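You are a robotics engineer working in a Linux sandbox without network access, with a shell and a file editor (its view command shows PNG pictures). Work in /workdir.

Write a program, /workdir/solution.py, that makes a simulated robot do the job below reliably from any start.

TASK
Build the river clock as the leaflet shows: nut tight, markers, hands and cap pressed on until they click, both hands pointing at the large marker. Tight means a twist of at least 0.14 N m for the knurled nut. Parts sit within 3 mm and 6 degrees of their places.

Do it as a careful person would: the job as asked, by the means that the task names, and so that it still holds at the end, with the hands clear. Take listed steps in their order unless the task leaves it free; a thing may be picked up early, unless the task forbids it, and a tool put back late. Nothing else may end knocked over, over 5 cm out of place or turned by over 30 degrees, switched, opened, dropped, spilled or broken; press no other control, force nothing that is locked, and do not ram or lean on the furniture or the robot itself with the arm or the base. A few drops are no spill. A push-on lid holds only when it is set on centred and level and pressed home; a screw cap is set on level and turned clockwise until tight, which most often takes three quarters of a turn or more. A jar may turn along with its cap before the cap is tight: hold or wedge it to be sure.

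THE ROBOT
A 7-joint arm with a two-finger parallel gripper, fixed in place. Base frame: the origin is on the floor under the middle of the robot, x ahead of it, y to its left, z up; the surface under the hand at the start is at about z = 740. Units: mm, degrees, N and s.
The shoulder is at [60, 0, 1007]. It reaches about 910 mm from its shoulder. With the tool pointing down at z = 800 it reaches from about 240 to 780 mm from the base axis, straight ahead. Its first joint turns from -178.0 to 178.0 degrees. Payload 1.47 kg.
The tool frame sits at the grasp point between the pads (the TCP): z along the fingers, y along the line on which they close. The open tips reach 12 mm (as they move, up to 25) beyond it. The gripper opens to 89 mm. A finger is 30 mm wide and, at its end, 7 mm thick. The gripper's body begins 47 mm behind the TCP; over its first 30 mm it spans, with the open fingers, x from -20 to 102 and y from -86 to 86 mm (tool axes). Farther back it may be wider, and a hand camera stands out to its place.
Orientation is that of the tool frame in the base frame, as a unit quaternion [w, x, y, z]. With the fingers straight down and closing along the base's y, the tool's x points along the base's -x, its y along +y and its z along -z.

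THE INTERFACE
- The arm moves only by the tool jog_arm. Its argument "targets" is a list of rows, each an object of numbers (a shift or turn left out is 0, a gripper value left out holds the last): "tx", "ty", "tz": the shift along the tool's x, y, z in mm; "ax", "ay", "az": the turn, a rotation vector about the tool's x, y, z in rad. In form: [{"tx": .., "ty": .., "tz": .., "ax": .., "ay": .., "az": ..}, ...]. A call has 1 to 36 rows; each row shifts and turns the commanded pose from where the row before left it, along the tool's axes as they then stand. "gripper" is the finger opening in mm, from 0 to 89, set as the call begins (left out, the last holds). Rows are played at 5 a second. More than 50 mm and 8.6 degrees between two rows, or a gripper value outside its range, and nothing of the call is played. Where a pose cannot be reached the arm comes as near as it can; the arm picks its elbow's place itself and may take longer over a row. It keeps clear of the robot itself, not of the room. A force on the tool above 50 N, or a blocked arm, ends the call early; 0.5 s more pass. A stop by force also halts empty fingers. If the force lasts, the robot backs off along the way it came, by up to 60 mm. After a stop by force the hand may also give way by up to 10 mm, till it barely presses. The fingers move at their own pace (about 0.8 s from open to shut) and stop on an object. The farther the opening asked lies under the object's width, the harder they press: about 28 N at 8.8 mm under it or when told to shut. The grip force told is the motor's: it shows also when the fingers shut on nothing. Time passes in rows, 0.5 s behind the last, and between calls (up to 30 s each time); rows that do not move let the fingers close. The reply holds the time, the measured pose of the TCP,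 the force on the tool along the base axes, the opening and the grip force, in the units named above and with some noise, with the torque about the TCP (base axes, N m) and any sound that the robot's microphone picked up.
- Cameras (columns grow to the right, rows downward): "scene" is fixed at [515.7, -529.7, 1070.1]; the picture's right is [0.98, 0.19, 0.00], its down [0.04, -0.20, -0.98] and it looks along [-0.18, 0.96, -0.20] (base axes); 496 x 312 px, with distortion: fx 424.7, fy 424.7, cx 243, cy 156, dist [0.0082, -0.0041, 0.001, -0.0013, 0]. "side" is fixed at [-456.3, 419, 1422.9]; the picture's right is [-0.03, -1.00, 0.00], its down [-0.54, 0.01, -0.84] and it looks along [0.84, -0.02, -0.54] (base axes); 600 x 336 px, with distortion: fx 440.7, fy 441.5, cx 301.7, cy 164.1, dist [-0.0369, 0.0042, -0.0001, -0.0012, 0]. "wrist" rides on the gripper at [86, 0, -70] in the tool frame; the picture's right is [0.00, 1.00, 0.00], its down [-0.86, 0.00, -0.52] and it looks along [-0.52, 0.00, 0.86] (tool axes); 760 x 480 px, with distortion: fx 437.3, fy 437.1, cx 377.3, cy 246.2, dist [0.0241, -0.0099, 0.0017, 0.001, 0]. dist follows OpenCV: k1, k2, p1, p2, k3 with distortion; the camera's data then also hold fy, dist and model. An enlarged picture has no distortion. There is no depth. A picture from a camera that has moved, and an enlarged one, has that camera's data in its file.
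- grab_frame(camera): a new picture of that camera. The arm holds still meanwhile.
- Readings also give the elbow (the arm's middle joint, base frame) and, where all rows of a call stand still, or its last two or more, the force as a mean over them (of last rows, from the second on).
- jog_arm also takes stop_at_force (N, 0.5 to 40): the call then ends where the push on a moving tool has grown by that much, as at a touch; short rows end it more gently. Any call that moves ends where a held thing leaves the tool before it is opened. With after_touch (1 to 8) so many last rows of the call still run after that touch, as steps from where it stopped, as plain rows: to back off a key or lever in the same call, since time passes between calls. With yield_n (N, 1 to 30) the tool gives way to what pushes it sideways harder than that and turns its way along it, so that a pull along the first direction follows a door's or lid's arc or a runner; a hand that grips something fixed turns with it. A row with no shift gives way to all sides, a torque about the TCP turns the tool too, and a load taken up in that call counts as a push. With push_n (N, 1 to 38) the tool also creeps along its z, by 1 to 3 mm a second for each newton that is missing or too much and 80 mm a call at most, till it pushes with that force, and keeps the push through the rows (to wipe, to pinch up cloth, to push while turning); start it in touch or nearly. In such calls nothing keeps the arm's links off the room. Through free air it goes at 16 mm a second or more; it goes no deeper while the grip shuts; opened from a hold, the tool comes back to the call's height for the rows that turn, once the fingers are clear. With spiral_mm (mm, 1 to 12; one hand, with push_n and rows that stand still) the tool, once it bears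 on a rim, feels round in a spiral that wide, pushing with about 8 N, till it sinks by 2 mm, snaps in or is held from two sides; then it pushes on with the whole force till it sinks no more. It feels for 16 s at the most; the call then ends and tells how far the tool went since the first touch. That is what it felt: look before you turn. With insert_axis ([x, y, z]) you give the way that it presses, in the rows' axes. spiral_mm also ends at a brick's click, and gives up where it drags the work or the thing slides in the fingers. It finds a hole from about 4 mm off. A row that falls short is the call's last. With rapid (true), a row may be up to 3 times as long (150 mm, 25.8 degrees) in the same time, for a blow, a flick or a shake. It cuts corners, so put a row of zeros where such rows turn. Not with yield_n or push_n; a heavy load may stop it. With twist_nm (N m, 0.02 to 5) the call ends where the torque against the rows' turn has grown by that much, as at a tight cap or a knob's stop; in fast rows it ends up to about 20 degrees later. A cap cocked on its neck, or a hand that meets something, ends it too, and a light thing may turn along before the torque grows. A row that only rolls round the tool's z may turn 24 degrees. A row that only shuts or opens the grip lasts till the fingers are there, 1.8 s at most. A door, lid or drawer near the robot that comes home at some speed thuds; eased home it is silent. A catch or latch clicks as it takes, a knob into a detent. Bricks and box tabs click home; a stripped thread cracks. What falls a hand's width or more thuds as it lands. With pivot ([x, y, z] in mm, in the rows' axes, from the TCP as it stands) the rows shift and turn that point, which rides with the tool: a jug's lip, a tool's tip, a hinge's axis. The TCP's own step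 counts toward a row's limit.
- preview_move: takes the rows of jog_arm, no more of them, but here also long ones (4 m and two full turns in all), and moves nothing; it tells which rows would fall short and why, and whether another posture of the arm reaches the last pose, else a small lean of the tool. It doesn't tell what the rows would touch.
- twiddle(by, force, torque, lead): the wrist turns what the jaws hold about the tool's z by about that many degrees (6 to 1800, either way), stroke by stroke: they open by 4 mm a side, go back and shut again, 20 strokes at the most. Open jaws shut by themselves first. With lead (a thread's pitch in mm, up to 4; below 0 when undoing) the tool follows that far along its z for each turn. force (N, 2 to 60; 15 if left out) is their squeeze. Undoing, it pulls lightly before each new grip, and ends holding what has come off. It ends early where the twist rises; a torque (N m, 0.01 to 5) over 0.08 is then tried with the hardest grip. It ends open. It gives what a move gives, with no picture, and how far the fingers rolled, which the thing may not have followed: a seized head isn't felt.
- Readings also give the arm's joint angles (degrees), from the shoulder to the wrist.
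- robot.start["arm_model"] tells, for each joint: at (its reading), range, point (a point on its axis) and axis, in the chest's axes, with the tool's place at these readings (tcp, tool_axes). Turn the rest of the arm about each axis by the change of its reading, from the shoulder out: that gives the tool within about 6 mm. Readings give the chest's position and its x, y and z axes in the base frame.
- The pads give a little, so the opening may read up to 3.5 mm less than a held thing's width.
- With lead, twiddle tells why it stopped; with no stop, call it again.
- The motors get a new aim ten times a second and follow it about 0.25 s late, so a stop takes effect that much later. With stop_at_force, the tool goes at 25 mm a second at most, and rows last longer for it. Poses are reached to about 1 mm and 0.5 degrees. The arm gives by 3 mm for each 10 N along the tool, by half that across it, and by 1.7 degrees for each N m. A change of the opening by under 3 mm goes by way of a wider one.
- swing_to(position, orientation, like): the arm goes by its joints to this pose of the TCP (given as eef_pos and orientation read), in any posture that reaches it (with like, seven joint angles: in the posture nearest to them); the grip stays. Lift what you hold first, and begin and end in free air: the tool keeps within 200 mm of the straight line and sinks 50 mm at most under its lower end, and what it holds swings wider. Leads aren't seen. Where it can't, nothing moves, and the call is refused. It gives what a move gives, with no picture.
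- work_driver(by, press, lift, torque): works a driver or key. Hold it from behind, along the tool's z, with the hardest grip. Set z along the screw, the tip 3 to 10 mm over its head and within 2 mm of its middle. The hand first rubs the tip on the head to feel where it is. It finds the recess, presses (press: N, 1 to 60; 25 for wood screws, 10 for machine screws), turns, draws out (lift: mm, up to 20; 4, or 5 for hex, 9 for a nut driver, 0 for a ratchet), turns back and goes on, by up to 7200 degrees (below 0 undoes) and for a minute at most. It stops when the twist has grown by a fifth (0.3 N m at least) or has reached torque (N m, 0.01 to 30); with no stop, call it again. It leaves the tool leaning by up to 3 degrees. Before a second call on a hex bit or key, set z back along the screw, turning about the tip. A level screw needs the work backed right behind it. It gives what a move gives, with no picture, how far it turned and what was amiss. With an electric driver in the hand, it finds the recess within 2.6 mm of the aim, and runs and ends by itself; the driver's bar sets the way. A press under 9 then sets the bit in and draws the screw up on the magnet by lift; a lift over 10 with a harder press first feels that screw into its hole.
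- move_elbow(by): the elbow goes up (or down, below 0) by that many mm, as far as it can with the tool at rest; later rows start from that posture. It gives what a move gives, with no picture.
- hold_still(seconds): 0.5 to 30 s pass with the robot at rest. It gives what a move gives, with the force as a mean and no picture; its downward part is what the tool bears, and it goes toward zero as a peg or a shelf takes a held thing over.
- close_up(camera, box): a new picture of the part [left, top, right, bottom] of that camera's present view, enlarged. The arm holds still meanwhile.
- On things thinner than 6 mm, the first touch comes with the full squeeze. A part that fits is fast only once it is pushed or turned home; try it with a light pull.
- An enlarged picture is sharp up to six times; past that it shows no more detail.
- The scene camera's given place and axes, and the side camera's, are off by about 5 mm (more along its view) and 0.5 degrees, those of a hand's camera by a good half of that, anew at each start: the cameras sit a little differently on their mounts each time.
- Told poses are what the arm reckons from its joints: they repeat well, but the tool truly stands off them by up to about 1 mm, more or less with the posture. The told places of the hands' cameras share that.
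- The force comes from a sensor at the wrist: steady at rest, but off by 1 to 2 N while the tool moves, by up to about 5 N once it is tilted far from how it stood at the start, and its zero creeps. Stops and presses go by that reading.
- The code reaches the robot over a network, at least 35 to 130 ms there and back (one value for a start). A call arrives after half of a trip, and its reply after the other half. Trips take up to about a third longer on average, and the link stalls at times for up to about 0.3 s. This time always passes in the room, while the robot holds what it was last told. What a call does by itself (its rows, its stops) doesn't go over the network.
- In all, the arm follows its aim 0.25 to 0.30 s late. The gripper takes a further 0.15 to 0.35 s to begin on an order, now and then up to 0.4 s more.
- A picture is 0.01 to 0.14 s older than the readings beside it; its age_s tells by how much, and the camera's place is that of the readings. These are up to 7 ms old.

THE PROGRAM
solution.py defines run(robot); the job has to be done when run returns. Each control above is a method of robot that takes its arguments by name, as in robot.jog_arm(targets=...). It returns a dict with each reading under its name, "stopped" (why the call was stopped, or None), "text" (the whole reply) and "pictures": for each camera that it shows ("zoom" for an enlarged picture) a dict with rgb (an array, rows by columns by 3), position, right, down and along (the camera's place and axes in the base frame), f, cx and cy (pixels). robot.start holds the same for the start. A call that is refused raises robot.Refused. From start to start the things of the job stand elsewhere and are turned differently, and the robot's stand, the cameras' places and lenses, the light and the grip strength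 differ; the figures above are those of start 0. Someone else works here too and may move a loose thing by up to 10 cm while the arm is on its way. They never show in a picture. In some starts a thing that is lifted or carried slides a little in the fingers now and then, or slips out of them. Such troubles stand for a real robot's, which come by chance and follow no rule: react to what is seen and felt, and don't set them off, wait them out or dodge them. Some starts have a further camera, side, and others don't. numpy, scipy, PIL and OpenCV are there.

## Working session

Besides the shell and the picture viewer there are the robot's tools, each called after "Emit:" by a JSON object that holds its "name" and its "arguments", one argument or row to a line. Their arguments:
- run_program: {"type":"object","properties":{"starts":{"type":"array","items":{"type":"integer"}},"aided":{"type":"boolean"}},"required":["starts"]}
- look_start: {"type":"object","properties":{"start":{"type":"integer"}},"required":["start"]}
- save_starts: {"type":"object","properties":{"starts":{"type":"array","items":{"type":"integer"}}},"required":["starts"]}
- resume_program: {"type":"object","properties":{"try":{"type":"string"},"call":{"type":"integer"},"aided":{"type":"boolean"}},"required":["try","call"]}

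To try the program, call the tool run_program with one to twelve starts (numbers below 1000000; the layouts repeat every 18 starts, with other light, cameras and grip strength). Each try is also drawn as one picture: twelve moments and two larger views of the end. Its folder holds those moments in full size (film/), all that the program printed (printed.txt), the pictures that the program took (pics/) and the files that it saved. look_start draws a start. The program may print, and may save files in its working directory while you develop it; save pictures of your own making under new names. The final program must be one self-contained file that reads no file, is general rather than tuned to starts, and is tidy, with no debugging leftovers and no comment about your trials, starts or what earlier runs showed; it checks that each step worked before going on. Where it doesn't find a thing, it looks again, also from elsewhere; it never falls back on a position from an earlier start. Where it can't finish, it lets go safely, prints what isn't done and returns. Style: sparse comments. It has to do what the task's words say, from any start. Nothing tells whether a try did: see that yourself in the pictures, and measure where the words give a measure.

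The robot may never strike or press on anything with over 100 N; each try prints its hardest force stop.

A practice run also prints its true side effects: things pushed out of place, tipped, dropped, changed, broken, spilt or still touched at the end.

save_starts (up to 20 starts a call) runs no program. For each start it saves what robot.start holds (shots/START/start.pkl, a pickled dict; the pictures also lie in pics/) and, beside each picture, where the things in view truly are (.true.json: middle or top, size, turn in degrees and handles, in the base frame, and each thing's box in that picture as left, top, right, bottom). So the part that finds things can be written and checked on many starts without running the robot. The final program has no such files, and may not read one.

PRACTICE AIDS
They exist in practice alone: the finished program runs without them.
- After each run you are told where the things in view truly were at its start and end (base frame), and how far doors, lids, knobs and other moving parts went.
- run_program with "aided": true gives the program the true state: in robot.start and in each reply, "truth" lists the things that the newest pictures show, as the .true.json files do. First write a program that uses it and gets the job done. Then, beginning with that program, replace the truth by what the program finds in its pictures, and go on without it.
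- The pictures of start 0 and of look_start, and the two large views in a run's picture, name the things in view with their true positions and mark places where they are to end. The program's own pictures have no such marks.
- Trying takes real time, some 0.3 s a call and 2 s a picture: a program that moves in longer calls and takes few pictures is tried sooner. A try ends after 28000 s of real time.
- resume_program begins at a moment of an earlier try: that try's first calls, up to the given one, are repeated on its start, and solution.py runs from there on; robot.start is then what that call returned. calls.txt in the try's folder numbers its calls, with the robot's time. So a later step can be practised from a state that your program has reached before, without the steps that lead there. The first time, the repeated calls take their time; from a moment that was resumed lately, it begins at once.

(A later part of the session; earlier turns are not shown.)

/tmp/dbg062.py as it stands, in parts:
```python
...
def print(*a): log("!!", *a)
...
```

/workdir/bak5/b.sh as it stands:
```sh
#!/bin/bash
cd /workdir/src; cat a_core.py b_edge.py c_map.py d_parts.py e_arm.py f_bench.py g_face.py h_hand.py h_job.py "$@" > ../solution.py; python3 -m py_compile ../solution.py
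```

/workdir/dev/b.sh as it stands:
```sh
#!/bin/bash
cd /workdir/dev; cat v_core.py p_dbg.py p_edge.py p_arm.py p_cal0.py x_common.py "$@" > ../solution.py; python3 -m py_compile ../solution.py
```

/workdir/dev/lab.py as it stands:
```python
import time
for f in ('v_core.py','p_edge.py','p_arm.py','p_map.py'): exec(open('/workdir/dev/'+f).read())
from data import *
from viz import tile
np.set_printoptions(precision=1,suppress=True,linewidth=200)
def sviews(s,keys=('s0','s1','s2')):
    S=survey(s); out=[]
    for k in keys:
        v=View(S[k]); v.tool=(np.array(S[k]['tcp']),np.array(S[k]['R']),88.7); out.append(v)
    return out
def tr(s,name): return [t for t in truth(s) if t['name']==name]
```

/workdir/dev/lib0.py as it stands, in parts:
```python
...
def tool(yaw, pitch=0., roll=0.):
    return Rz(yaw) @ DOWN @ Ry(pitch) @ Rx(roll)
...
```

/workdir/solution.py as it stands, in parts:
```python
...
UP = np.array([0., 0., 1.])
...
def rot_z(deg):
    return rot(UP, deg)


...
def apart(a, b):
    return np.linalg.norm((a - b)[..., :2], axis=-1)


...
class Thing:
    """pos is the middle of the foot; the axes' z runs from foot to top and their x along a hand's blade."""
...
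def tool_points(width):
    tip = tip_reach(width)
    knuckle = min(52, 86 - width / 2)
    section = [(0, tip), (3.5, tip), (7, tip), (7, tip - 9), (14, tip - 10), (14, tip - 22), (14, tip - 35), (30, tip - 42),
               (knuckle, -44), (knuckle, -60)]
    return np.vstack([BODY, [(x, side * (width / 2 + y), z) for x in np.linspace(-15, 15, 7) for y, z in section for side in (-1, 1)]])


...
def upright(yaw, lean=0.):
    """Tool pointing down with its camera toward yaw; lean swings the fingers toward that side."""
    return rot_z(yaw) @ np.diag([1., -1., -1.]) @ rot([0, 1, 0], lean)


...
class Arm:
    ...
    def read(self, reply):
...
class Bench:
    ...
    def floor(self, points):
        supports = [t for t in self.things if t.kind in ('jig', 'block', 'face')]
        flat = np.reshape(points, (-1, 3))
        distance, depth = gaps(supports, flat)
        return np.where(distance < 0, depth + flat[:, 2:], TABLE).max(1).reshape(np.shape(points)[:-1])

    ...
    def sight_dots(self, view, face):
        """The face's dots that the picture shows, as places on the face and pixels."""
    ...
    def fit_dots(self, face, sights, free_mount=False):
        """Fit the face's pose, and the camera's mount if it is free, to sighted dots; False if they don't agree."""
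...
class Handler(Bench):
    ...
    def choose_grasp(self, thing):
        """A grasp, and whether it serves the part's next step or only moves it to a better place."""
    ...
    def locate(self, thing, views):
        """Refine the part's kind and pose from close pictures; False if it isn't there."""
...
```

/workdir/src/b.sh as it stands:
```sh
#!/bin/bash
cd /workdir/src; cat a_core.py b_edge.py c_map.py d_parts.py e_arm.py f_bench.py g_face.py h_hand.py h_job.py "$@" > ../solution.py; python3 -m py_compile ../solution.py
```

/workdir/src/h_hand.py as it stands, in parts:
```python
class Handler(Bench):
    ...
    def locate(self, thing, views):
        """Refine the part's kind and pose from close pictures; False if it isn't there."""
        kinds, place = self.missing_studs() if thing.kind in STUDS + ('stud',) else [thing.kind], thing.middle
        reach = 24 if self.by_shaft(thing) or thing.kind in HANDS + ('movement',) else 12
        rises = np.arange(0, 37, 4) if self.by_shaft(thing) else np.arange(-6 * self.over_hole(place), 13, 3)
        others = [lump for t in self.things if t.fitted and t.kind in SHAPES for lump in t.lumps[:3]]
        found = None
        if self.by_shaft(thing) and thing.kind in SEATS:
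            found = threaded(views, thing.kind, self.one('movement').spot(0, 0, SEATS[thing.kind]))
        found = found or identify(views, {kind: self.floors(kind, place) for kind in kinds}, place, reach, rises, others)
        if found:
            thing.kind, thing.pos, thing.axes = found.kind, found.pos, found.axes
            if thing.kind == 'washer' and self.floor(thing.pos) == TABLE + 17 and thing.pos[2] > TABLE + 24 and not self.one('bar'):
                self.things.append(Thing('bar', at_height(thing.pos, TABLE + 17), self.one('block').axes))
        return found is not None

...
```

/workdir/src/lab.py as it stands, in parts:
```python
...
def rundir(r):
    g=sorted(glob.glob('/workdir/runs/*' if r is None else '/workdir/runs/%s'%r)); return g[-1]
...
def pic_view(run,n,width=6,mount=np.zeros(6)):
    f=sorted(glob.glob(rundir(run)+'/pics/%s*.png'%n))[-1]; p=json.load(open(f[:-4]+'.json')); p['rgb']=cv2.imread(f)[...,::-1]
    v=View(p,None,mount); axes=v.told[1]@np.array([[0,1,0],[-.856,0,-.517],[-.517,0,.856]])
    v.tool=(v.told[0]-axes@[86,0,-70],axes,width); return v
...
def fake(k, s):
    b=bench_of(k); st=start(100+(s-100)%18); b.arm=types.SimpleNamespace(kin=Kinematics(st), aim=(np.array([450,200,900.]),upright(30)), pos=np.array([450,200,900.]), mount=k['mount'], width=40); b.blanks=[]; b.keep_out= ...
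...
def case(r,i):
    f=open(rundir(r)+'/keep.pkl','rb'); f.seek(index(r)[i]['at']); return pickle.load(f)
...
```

```bash
cd /workdir; cp solution_065.py solution.py; d=$(ls -d runs/* | tail -1); echo $d; grep -v "_jog<go" $d/log.txt | cut -c1-220
```

```text
runs/066_start232
 #0 584 __init__<<lambda> 727.4,386.3,815.0 y29.4,21.9 d  F 0.4,0.6,-0.2 T -0.08,0.04,-0.01 w 40.2 0 1.97 times; it has an f, cx and cy of its own
 #3 588 go<go_to_look 416.4,496.1,910.4 y176.2,-0.3 d 0.3,2.4,-1.3 F 0.3,0.9,-0.3 T -0.13,0.09,0.00 w 88.9 0
 #5 593 go<go_to_look 398.9,546.6,911.5 y51.7,-0.3 d 1.0,0.8,-0.2 F 0.5,0.8,-0.4 T -0.12,0.08,0.01 w 88.9 0
 #7 595 go<go_to_look 512.1,448.6,911.9 y51.7,-0.3 d -0.5,-0.2,0.2 F 0.6,0.8,-0.2 T -0.15,0.05,0.02 w 88.9 0
 #9 599 go<go_to_look 458.6,457.4,911.8 y-73.3,0.0 d -0.0,-0.1,0.1 F 0.5,0.8,-0.3 T -0.12,0.11,0.01 w 88.9 0
* face True 449.37,491.72,770.01 -42.58 [8, 8, 8, 8] TRUE-est 0.9,0.3,-0.0 yaw -43.0 tilt 0 mount -1.549,-2.445,-1.735,-0.095,0.000,0.184
 #11 603 go<go_to_look 674.3,353.2,856.9 y-40.8,11.1 d -0.6,-0.6,0.1 F 0.9,0.8,-0.5 T -0.19,0.02,-0.02 w 40.2 0
 #13 606 go<go_to_look 729.4,386.3,815.4 y29.1,22.2 d 0.9,-0.0,-0.0 F 0.3,1.1,-0.3 T -0.12,0.04,-0.03 w 40.2 0
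* locate True minute hand 745.9,381.8,740.5 73.4 axis 0.0,0.0,1.0 TRUE-est 1.0,0.0,-0.5 yaw -16.0 tilt 0
* TRY orig Grasp(pos=array([747.86, 382.9 , 772.07]), yaw=np.float64(29.10917022397684), lean=22, width=14, opening=27, squeeze=0)
 #15 618 go<take 747.2,383.4,777.8 y28.9,22.2 d -0.7,0.5,-0.5 F 0.5,0.9,-0.6 T -0.11,0.04,-0.03 w 27.3 0
 #16 620 feel<take 748.8,382.5,768.4 y28.9,22.2 d 0.9,-0.4,3.8 F 0.3,0.7,0.1 T -0.17,0.04,-0.04 w 27.3 0 stopped in row 7: TOUCH
 #17 621 feel<take 747.8,382.5,768.3 y29.0,21.6 d -0.1,-0.4,3.7 F 0.3,0.2,0.8 T -0.13,0.07,-0.02 w 26.9 0 stopped in row 2: TOUCH
 #18 622 take 747.7,382.8,769.2 y29.1,21.6 d -0.1,0.3,-0.1 F 0.4,1.0,-0.3 T -0.13,0.05,-0.04 w 27.3 0
 #19 624 grip<take 747.7,382.7,769.3 y29.1,21.6 d -0.1,0.2,0.0 F 0.5,0.9,-0.4 T -0.13,0.04,-0.03 w 14.0 26
* hold minute hand -12.4,-0.0,26.0 slide,turn 0.9,0.0 TRUE-est 0.9,0.2,-0.5 yaw -16.0 tilt 0
 #21 626 take 748.0,383.0,783.5 y29.1,21.7 d 0.2,0.5,0.2 F 0.2,0.9,-0.4 T -0.12,0.00,-0.04 w 14.0 26
* took minute hand 747.9,382.9,772.1 yaw 29 lean 22 w 14/27
*  held [('minute hand', [753.0, 403.0, 758.0], -16.0, 0)]
 #23 628 feel 748.1,382.9,769.0 y29.1,21.6 d 0.3,0.4,1.7 F 0.4,1.1,0.2 T -0.12,0.03,-0.03 w 14.0 26 stopped in row 6: TOUCH
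 #24 630 grip<let_go 748.0,382.9,768.9 y29.1,21.6 d -0.1,0.0,-0.1 F 0.3,1.0,-0.1 T -0.12,0.04,-0.03 w 24.2 0
 #25 631 let_go 747.6,382.6,793.5 y29.1,21.6 d -0.5,-0.3,-0.5 F 0.2,0.9,-0.4 T -0.12,0.00,-0.03 w 24.2 0
 #26 635 go<go_to_look 673.7,353.7,856.9 y-40.7,11.0 d -0.3,0.2,-0.5 F 0.2,0.9,-0.4 T -0.16,0.06,-0.02 w 40.2 0
 #28 638 go<go_to_look 728.2,385.9,815.9 y28.8,22.2 d 0.6,-0.2,-0.1 F 0.6,1.0,-0.3 T -0.10,0.04,-0.02 w 40.2 0
* locate True minute hand 745.9,381.4,740.1 73.5 axis 0.0,0.0,1.0 TRUE-est 1.0,0.5,-0.1 yaw -16.0 tilt 0
* TRY orig Grasp(pos=array([747.88, 382.48, 771.6 ]), yaw=np.float64(29.081679135853573), lean=22, width=14, opening=27, squeeze=0)
 #30 653 go<take 747.9,382.1,777.4 y29.3,22.1 d 0.0,-0.4,-0.4 F 0.3,0.9,-0.2 T -0.12,0.03,-0.03 w 26.9 0
 #31 656 feel<take 747.8,382.1,768.2 y29.3,22.1 d -0.1,-0.4,3.6 F 0.2,0.8,0.1 T -0.13,0.02,-0.04 w 26.9 0 stopped in row 7: TOUCH
 #32 657 feel<take 747.8,382.4,768.1 y29.3,22.1 d -0.1,-0.1,3.5 F 0.2,0.5,0.0 T -0.12,0.01,-0.03 w 26.9 0 stopped in row 2: TOUCH
 #33 658 take 748.0,382.8,769.4 y29.3,22.1 d 0.2,0.4,0.3 F 0.1,0.9,-0.4 T -0.13,0.00,-0.04 w 26.9 0
 #34 659 grip<take 748.0,382.8,769.4 y29.3,22.1 d 0.2,0.4,0.3 F 0.2,0.9,-0.5 T -0.11,0.02,-0.04 w 14.0 26
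* hold minute hand -13.3,0.0,26.2 slide,turn 0.6,0.2 TRUE-est 1.1,0.2,-0.1 yaw -16.0 tilt 0
 #36 661 take 747.4,382.5,783.0 y29.3,22.1 d -0.4,0.1,-0.1 F 0.1,1.0,-0.5 T -0.14,0.00,-0.05 w 14.0 26
* took minute hand 747.9,382.5,771.6 yaw 29 lean 22 w 14/27
*  held [('minute hand', [753.0, 403.0, 758.0], -16.0, 0)]
 #38 663 feel 748.4,382.8,769.2 y29.3,22.1 d 0.6,0.4,2.1 F 0.6,1.5,1.9 T -0.13,-0.02,-0.04 w 14.0 26
 #39 664 let_go 747.2,382.4,769.2 y29.3,22.0 d -0.6,0.0,-0.3 F 0.5,1.0,0.9 T -0.12,-0.01,-0.03 w 14.0 26
 #40 666 grip<let_go 747.3,382.4,769.2 y29.3,22.0 d -0.5,0.0,-0.3 F 0.2,0.9,-0.1 T -0.12,0.02,-0.03 w 24.2 0
 #41 667 let_go 747.5,382.1,793.8 y29.3,22.0 d -0.3,-0.3,-0.7 F 0.2,0.7,-0.3 T -0.10,0.01,-0.02 w 24.2 0
 #42 671 go<go_to_look 672.6,354.6,856.9 y98.6,11.1 d -0.2,0.0,0.0 F 0.2,0.8,-0.2 T -0.11,0.07,0.02 w 40.2 0
 #44 674 go<go_to_look 728.1,385.9,815.4 y29.1,22.1 d 0.5,0.2,-0.1 F 0.6,0.8,-0.4 T -0.11,0.02,-0.04 w 40.2 0
* locate True minute hand 745.4,381.6,740.8 73.6 axis 0.0,0.0,1.0 TRUE-est 0.6,0.2,-0.8 yaw -16.0 tilt 0
* TRY flats Grasp(pos=array([743.7 , 379.6 , 772.63]), yaw=np.float64(51.129433631937744), lean=32, width=14, opening=27, squeeze=0)
 #46 688 go<take 743.3,379.7,778.0 y51.1,32.0 d -0.4,0.1,-0.5 F 0.2,0.7,-0.5 T -0.06,0.00,-0.02 w 26.9 0
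 #47 690 feel<take 743.8,379.2,768.9 y51.2,31.8 d 0.1,-0.4,3.9 F -0.3,0.6,0.3 T -0.08,0.01,-0.03 w 26.9 0 stopped in row 7: TOUCH
 #48 692 feel<take 743.6,380.3,768.8 y51.1,32.1 d -0.1,0.7,3.8 F 0.0,0.8,-0.1 T -0.07,0.02,-0.02 w 26.9 0 stopped in row 2: TOUCH
 #49 692 take 744.0,379.0,769.9 y51.1,32.1 d 0.4,-1.3,0.1 F 0.1,0.6,-0.4 T -0.06,-0.01,-0.03 w 26.9 0
 #50 694 grip<take 744.0,379.0,769.9 y51.1,32.1 d 0.4,-1.3,0.1 F 0.1,0.7,-0.4 T -0.07,0.00,-0.03 w 12.9 27
* hold minute hand -13.0,-0.0,26.2 slide,turn 1.1,0.0 TRUE-est 1.1,-0.4,-0.8 yaw -16.0 tilt 1
 #52 696 take 743.5,379.5,783.4 y51.3,32.2 d -0.1,-0.8,-0.4 F 0.1,0.7,-0.5 T -0.07,-0.01,-0.03 w 12.9 26
* took minute hand 743.7,379.6,772.6 yaw 51 lean 32 w 14/27
*  held [('minute hand', [752.0, 403.0, 758.0], -16.0, 1)]
 #54 698 feel 744.1,380.0,769.9 y51.1,32.1 d 0.5,-0.3,2.1 F 0.2,0.9,0.3 T -0.08,0.01,-0.02 w 12.9 26 stopped in row 6: TOUCH
 #55 699 grip<let_go 744.0,380.0,769.8 y51.1,32.1 d -0.1,0.0,-0.1 F 0.2,0.8,-0.2 T -0.07,0.01,-0.02 w 24.6 0
 #56 700 let_go 743.9,379.3,794.8 y51.1,32.1 d -0.2,-0.7,-0.1 F 0.1,0.7,-0.4 T -0.06,-0.01,-0.04 w 24.6 0
 #57 704 go<go_to_look 686.1,349.4,819.9 y98.9,11.4 d -0.8,-0.5,-0.2 F -0.1,0.6,-0.5 T -0.08,0.02,0.01 w 40.6 0
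 #59 707 go<go_to_look 727.1,385.8,816.9 y29.2,22.1 d 0.1,-0.1,0.6 F 0.4,0.6,-0.3 T -0.09,0.01,-0.03 w 40.6 0
* locate True minute hand 745.7,382.1,741.2 73.7 axis 0.0,0.0,1.0 TRUE-est 1.2,-0.2,-1.2 yaw -16.0 tilt 0
* TRY flats Grasp(pos=array([744.08, 380.05, 773.  ]), yaw=np.float64(51.186083632849275), lean=32, width=14, opening=27, squeeze=0)
 #61 724 go<take 744.1,380.2,778.0 y51.0,31.8 d 0.0,0.2,-0.9 F 0.0,0.6,-0.3 T -0.06,-0.01,-0.03 w 27.3 0
 #62 726 feel<take 744.1,379.9,768.8 y51.0,31.8 d 0.0,-0.1,3.8 F -0.2,0.5,0.3 T -0.09,-0.01,-0.04 w 27.3 0 stopped in row 7: TOUCH
 #63 728 feel<take 744.2,379.8,768.8 y51.0,31.8 d 0.1,-0.2,3.8 F -0.2,0.3,0.4 T -0.07,0.00,-0.02 w 27.3 0 stopped in row 2: TOUCH
 #64 728 take 744.2,379.8,769.9 y51.0,31.8 d 0.0,0.0,0.1 F 0.3,0.5,-0.4 T -0.04,0.01,0.00 w 27.3 0
 #65 730 grip<take 744.2,379.8,770.0 y51.0,31.8 d 0.0,0.0,0.2 F 0.2,0.5,-0.5 T -0.02,0.00,0.00 w 12.9 26
* hold minute hand -12.9,0.0,25.9 slide,turn 1.8,-0.8 TRUE-est 1.0,-0.1,-1.2 yaw -16.0 tilt 0
 #67 732 take 744.1,379.9,783.6 y51.0,31.8 d -0.1,0.1,-0.2 F -0.1,0.5,-0.4 T -0.04,-0.03,-0.03 w 12.9 26
* took minute hand 744.1,380.0,773.0 yaw 51 lean 32 w 14/27
*  held [('minute hand', [753.0, 403.0, 758.0], -16.0, 0)]
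 #69 734 feel 744.3,379.8,769.7 y51.0,31.8 d 0.1,0.0,1.9 F -0.1,0.6,0.1 T -0.06,-0.02,-0.03 w 12.9 26 stopped in row 6: TOUCH
 #70 735 grip<let_go 744.3,379.8,769.6 y51.0,31.8 d 0.0,0.0,-0.1 F 0.1,0.6,-0.3 T -0.04,-0.01,-0.02 w 24.6 0
 #71 736 let_go 743.8,380.0,795.0 y51.0,31.8 d -0.5,0.2,0.3 F 0.2,0.4,-0.5 T -0.02,-0.01,-0.01 w 24.6 0
 #72 740 go<go_to_look 672.5,355.2,857.8 y99.3,10.9 d -0.1,-0.0,-0.2 F -0.1,0.4,-0.4 T -0.10,0.03,0.01 w 40.6 0
 #74 743 go<go_to_look 727.2,386.7,816.7 y29.4,22.4 d -0.2,0.3,0.1 F 0.4,0.6,-0.3 T -0.09,0.00,-0.02 w 40.6 0
* locate True minute hand 746.0,382.1,741.5 73.7 axis 0.0,0.0,1.0 TRUE-est 1.0,-0.3,-1.5 yaw -16.0 tilt 0
* TRY flats near Grasp(pos=array([744.31, 380.07, 773.36]), yaw=np.float64(51.16126910297109), lean=32, width=14, opening=27, squeeze=0)
 #76 758 go<take 744.1,379.8,779.4 y51.3,31.8 d -0.2,-0.3,0.1 F 0.1,0.8,-0.5 T -0.05,-0.06,-0.03 w 27.3 0
 #77 760 feel<take 745.0,379.8,768.8 y51.3,31.8 d 0.7,-0.3,3.8 F -0.3,0.6,0.2 T -0.07,-0.04,-0.03 w 27.3 0 stopped in row 8: TOUCH
 #78 762 feel<take 744.8,380.3,768.8 y51.1,31.8 d 0.5,0.2,3.8 F -0.3,0.3,0.6 T -0.09,-0.03,-0.04 w 27.3 0 stopped in row 2: TOUCH
 #79 763 take 744.9,380.3,770.0 y51.1,31.9 d 0.1,0.0,0.2 F 0.1,0.6,-0.4 T -0.06,-0.02,-0.02 w 27.3 0
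 #80 764 grip<take 745.0,379.4,770.5 y51.2,32.1 d 0.2,-0.9,0.7 F 0.1,0.6,-0.1 T -0.05,-0.03,-0.02 w 12.9 26
* hold minute hand -13.1,-0.0,26.0 slide,turn 1.4,-0.0 TRUE-est 1.2,0.4,-1.5 yaw -16.0 tilt 1
 #82 766 take 745.0,379.7,784.3 y51.3,32.2 d 0.2,-0.6,0.5 F 0.2,0.6,-0.5 T -0.05,-0.02,-0.02 w 12.9 26
* took minute hand 744.3,380.1,773.4 yaw 51 lean 32 w 14/27
*  held [('minute hand', [754.0, 403.0, 758.0], -16.0, 1)]
 #84 768 feel 745.1,379.9,770.3 y51.3,32.2 d 0.3,-0.4,2.5 F -0.1,0.4,0.4 T -0.05,-0.03,-0.02 w 12.9 26 stopped in row 6: TOUCH
 #85 770 grip<let_go 745.0,379.9,770.2 y51.3,32.2 d -0.1,0.0,-0.1 F 0.0,0.5,-0.2 T -0.04,-0.05,-0.03 w 24.6 0
 #86 771 let_go 744.3,379.5,795.0 y51.3,32.2 d -0.8,-0.4,-0.3 F 0.1,0.6,-0.5 T -0.05,-0.02,-0.04 w 24.6 0
 #87 774 go<go_to_look 672.4,355.2,858.7 y98.7,11.2 d -0.5,-0.1,0.3 F -0.3,0.4,-0.4 T -0.09,0.00,0.01 w 40.6 0
 #89 777 go<go_to_look 727.2,386.6,817.2 y29.1,22.1 d -0.4,0.2,0.2 F 0.2,0.7,-0.5 T -0.09,-0.03,-0.02 w 40.6 0
* locate True minute hand 746.8,382.1,740.9 73.5 axis 0.0,0.0,1.0 TRUE-est 1.1,-0.2,-0.9 yaw -16.0 tilt 0
* TRY flats near Grasp(pos=array([745.14, 380.04, 772.76]), yaw=np.float64(51.04767675060154), lean=32, width=14, opening=27, squeeze=0)
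 #91 796 go<take 745.5,379.7,778.2 y51.0,31.9 d 0.4,-0.3,-0.5 F 0.0,0.6,-0.5 T -0.06,-0.03,-0.02 w 27.3 0
 #92 798 feel<take 745.6,379.5,769.1 y50.9,31.9 d 0.5,-0.5,4.1 F 0.0,0.6,0.4 T -0.09,-0.05,-0.05 w 27.3 0 stopped in row 7: TOUCH
 #93 799 feel<take 745.4,380.0,769.1 y50.9,31.9 d 0.3,-0.0,4.1 F 0.4,0.8,0.4 T -0.09,-0.08,-0.04 w 27.3 0 stopped in row 2: TOUCH
 #94 800 take 745.2,380.0,769.9 y51.0,31.9 d -0.2,0.0,-0.2 F 0.1,0.6,-0.5 T -0.06,-0.04,-0.03 w 27.3 0
 #95 802 grip<take 745.3,380.0,770.1 y51.0,31.9 d -0.1,0.0,0.0 F 0.1,0.8,-0.6 T -0.04,-0.04,-0.03 w 12.9 26
* hold minute hand -13.2,0.0,26.1 slide,turn 2.3,-0.3 TRUE-est 1.1,-0.2,-0.9 yaw -16.0 tilt 0
 #97 804 take 745.2,380.0,783.7 y51.0,31.9 d -0.2,0.0,-0.4 F 0.1,0.7,-0.4 T -0.07,-0.02,-0.03 w 12.9 26
* took minute hand 745.1,380.0,772.8 yaw 51 lean 32 w 14/27
*  held [('minute hand', [754.0, 403.0, 758.0], -16.0, 0)]
 #99 806 feel 745.5,379.8,769.9 y50.9,32.0 d 0.1,-0.2,1.8 F -0.1,0.5,0.2 T -0.03,-0.05,-0.02 w 12.9 26 stopped in row 6: TOUCH
 #100 807 grip<let_go 745.5,379.8,769.8 y50.9,32.0 d 0.0,0.0,-0.1 F 0.0,0.6,-0.3 T -0.05,-0.04,-0.03 w 24.6 0
 #101 808 let_go 745.2,379.8,794.0 y51.0,31.9 d -0.3,0.0,-0.9 F 0.1,0.9,-0.3 T -0.11,-0.02,-0.04 w 24.6 0
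 #102 812 go<go_to_look 673.5,355.0,857.3 y99.3,10.9 d -0.2,-0.3,-0.5 F -0.1,0.5,-0.4 T -0.11,-0.01,0.01 w 40.6 0
 #104 815 go<go_to_look 728.6,386.7,817.2 y29.2,22.1 d 0.1,0.3,0.8 F 0.2,0.6,-0.4 T -0.08,-0.01,-0.02 w 40.6 0
* locate True minute hand 747.2,382.0,741.0 73.5 axis 0.0,0.0,1.0 TRUE-est 0.7,-0.2,-1.0 yaw -16.0 tilt 0
* TRY orig Grasp(pos=array([749.2 , 383.09, 772.52]), yaw=np.float64(29.074124368708155), lean=22, width=14, opening=27, squeeze=0)
 #106 833 go<take 749.0,383.6,778.1 y29.2,22.1 d -0.2,0.5,-0.6 F 0.0,0.5,-0.4 T -0.07,-0.03,-0.03 w 27.3 0
 #107 835 feel<take 749.4,382.3,768.4 y29.3,22.0 d 0.2,-0.8,3.8 F -0.2,0.3,0.1 T -0.07,-0.02,-0.01 w 27.3 0 stopped in row 7: TOUCH
 #108 836 feel<take 749.7,383.5,768.3 y29.0,22.2 d 0.5,0.4,3.7 F -0.2,0.6,0.1 T -0.08,0.00,-0.01 w 27.3 1 stopped in row 2: TOUCH
 #109 837 take 749.6,383.1,769.3 y29.0,22.2 d -0.1,-0.4,0.0 F 0.0,0.5,-0.5 T -0.06,-0.04,-0.01 w 27.3 0
 #110 838 grip<take 749.6,383.1,769.3 y29.0,22.2 d -0.1,-0.4,0.0 F 0.1,0.5,-0.4 T -0.05,-0.02,-0.01 w 14.0 26
* hold minute hand -13.1,-0.0,25.2 slide,turn 1.4,-0.1 TRUE-est 0.2,0.1,-1.0 yaw -17.0 tilt 0
 #112 840 take 749.6,382.8,782.8 y29.0,22.2 d -0.1,-0.7,-0.5 F 0.0,0.6,-0.3 T -0.10,-0.02,-0.03 w 14.0 26
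* took minute hand 749.2,383.1,772.5 yaw 29 lean 22 w 14/27
*  held [('minute hand', [754.0, 403.0, 758.0], -17.0, 0)]
 #114 843 feel 750.2,383.1,769.1 y29.0,22.2 d 0.5,-0.4,1.8 F -0.2,0.4,-0.1 T -0.08,-0.05,-0.02 w 14.0 25 stopped in row 6: TOUCH
 #115 844 grip<let_go 748.8,382.7,769.3 y29.0,22.2 d -1.4,-0.4,0.2 F 0.1,0.5,-0.3 T -0.07,-0.03,-0.01 w 24.2 0
 #116 845 let_go 748.9,383.1,793.9 y29.0,22.1 d -1.3,0.0,-0.2 F 0.0,0.5,-0.5 T -0.07,-0.04,-0.01 w 24.2 0
```

```bash
cd /workdir/src; grep -n "def refine" -A36 ../solution.py | cut -c1-170; ls ../runs/065_start232/pics | grep png | head -16 | tr '\n' ' '; cat > t43.py <<'E'
from lab import *
r='065_start232'
k=case('066_start232',0)
b=fake(k,232); b.arm.mount=np.zeros(6)
names=[os.path.basename(f)[:3] for f in sorted(glob.glob(rundir(r)+'/pics/*wrist.png'))][:14]
face=Thing('face',[313-5.5*math.cos(math.radians(65)),674-5.5*math.sin(math.radians(65)),764],rot_z(-25)); sights=[]
for n in names:
    v=pic_view(r,n+'_wrist',89); p=v.tool[0]
    if apart(p,face.pos)<160 and p[2]<960 and len(sights)<4:
        sights+=b.sight_dots(v,face); print(n,p,len(sights))
print(b.fit_dots(face,sights,free_mount=True),np.round(b.arm.mount,3).tolist())
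for a,c,g in ((393,395,(747,382)),(438,440,(752,385)),(532,534,(768,394))):
    V=[pic_view(r,str(n),40,b.arm.mount) for n in (a,c)]
    t=Thing('minute hand',[*g,740],rot_z(74)); ok=b.locate(t,V)
    g,direct=b.choose_grasp(t)
    print(a,ok,t.pos,t.axes[:,2],t.standing,g,'low',(g.pos+tool_points(g.opening)@upright(g.yaw,g.lean).T)[:,2].min()-740,flush=True)
E
timeout 100 python3 t43.py
```

```text
674:def refine(views, thing, at_rest):
675-    """Fit the part to the edges in the pictures; gives the share of them that is found."""
676-    shape = SHAPES[thing.kind]
677-    wide = min(1, shape.width / 20) if thing.kind in BRASS else 1
678-    sway, spin = 3 * thing.lies, 6 * (thing.lies or thing.kind in HANDS + ('movement',))
679-    spread = [2, 2, .7, sway, sway, spin] if at_rest else [3, 3, 3, 8, 8, 6]
680-    for reaches in [(4 * wide, 2.5 * wide, 1.2)] * (not at_rest) + [(2.5 * wide, 1.2, .6, .4)]:
681-        thing.pos, thing.axes, share = fit_edges(views, shape.edges, thing.pos, thing.axes, spread, reaches)
682-    if thing.standing:
683-        thing.axes = rot_z(thing.yaw)
684-    return share
685-
686-
687-def identify(views, floors, place, reach, rises, others):
688-    """The part near the place, or None. It stands on one of its kind's floors, or lies or leans by these rises over the first."""
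689-    masks = [brass_mask(view, place, others) for view in views if set(floors) <= set(BRASS)]
690-    fields, sharp = ([edge_field(view, place, others, blur) for view in views] for blur in (.55 if masks else .8, .25))
691-    matches = []
692-    for kind, levels in floors.items():
693-        for group, at_rest in attitudes(kind):
694-            for floor in levels if group[0][2, 2] == 1 else levels[:1]:
695-                guesses = [resting(kind, axes, place, floor) for axes in group]
696-                scored = [(match(views, fields, masks, g, reach, [0] if at_rest else rises), g, at_rest) for g in guesses]
697-                matches += sorted(scored, key=lambda m: -m[0])[:1 if at_rest or masks else 2]
698-
699-    def merit(thing, at_rest):
700-        share, fit = refine(views, thing, at_rest), agreement(views, sharp, thing)
701-        if masks:
702-            return fit + brass_area(views, masks, thing) / 1000 + at_rest * (.22 * thing.lies + .05 * thing.standing) - .66
703-        return fit + share + at_rest * (.1 + .08 * thing.standing) - 1.05
704-
705-    matches = sorted(matches, key=lambda m: -m[0] * (1 + .15 * m[2]))[:14 if masks else 8]
706-    best, found = max(((merit(thing, at_rest), thing) for _, thing, at_rest in matches), key=lambda m: m[0])
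707-    return found if best > 0 else None
708-
709-
710-def threaded(views, kind, seat):
000_scene.png 000_side.png 000_wrist.png 001_wrist.png 004_wrist.png 007_wrist.png 009_wrist.png 011_wrist.png 014_wrist.png 016_wrist.png 019_wrist.png 021_wrist.png 024_zoom.png 026_zoom.png 029_zoom.png 031_zoom.png 014 [271.1 644.1 905.2] 1
016 [233.3 661.6 905.8] 2
019 [363.8 606.5 904.1] 3
021 [323.9 624.8 904.9] 4
True [-1.701, -1.629, -2.394, 0.095, 0.056, 0.043]
393 True [745.9 382.  742.5] [0. 0. 1.] True Grasp(pos=array([747.9, 383.1, 774. ]), yaw=np.float64(29.10580383254077), lean=22, width=14, opening=27, squeeze=0) low 5.392442030604684
438 True [751.8 385.6 743.1] [0. 0. 1.] True Grasp(pos=array([749.5, 384.3, 774.9]), yaw=np.float64(29.12618238286486), lean=32, width=14, opening=27, squeeze=0) low 5.883806133773419
532 True [770.  394.6 742. ] [0. 0. 1.] True Grasp(pos=array([767.7, 393.3, 773.8]), yaw=np.float64(29.058268308687904), lean=32, width=14, opening=27, squeeze=0) low 4.817641572351022
```

```bash
cd /workdir/src; python3 - <<'E'
p='h_hand.py'; s=open(p).read()
old="""            thing.kind, thing.pos, thing.axes = found.kind, found.pos, found.axes
"""
new=old+"""            # Heights are seen less well than places: a standing part that seems to hover is on its floor.
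            hover = thing.pos[2] - float(self.floor(thing.pos))
            if thing.standing and 1 < hover < 5:
                thing.pos = thing.pos - (hover - 1) * UP
"""
assert s.count(old)==1; open(p,'w').write(s.replace(old,new))
E
./b.sh; cp ../solution.py ../solution_067.py; diff ../solution_065.py ../solution.py; timeout 100 python3 t43.py | tail -3
```

```text
1430a1431,1434
>             # Heights are seen less well than places: a standing part that seems to hover is on its floor.
>             hover = thing.pos[2] - float(self.floor(thing.pos))
>             if thing.standing and 1 < hover < 5:
>                 thing.pos = thing.pos - (hover - 1) * UP
393 True [745.9 382.  741. ] [0. 0. 1.] True Grasp(pos=array([747.9, 383.1, 772.5]), yaw=np.float64(29.10580383254077), lean=22, width=14, opening=27, squeeze=0) low 3.9007293180427496
438 True [751.8 385.6 741. ] [0. 0. 1.] True Grasp(pos=array([750.1, 383.5, 772.8]), yaw=np.float64(51.62618238286486), lean=32, width=14, opening=27, squeeze=0) low 3.8255317811718896
532 True [770.  394.6 741. ] [0. 0. 1.] True Grasp(pos=array([767.4, 394.3, 772.8]), yaw=np.float64(6.558268308687904), lean=32, width=14, opening=27, squeeze=0) low 3.8255317811718896
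```

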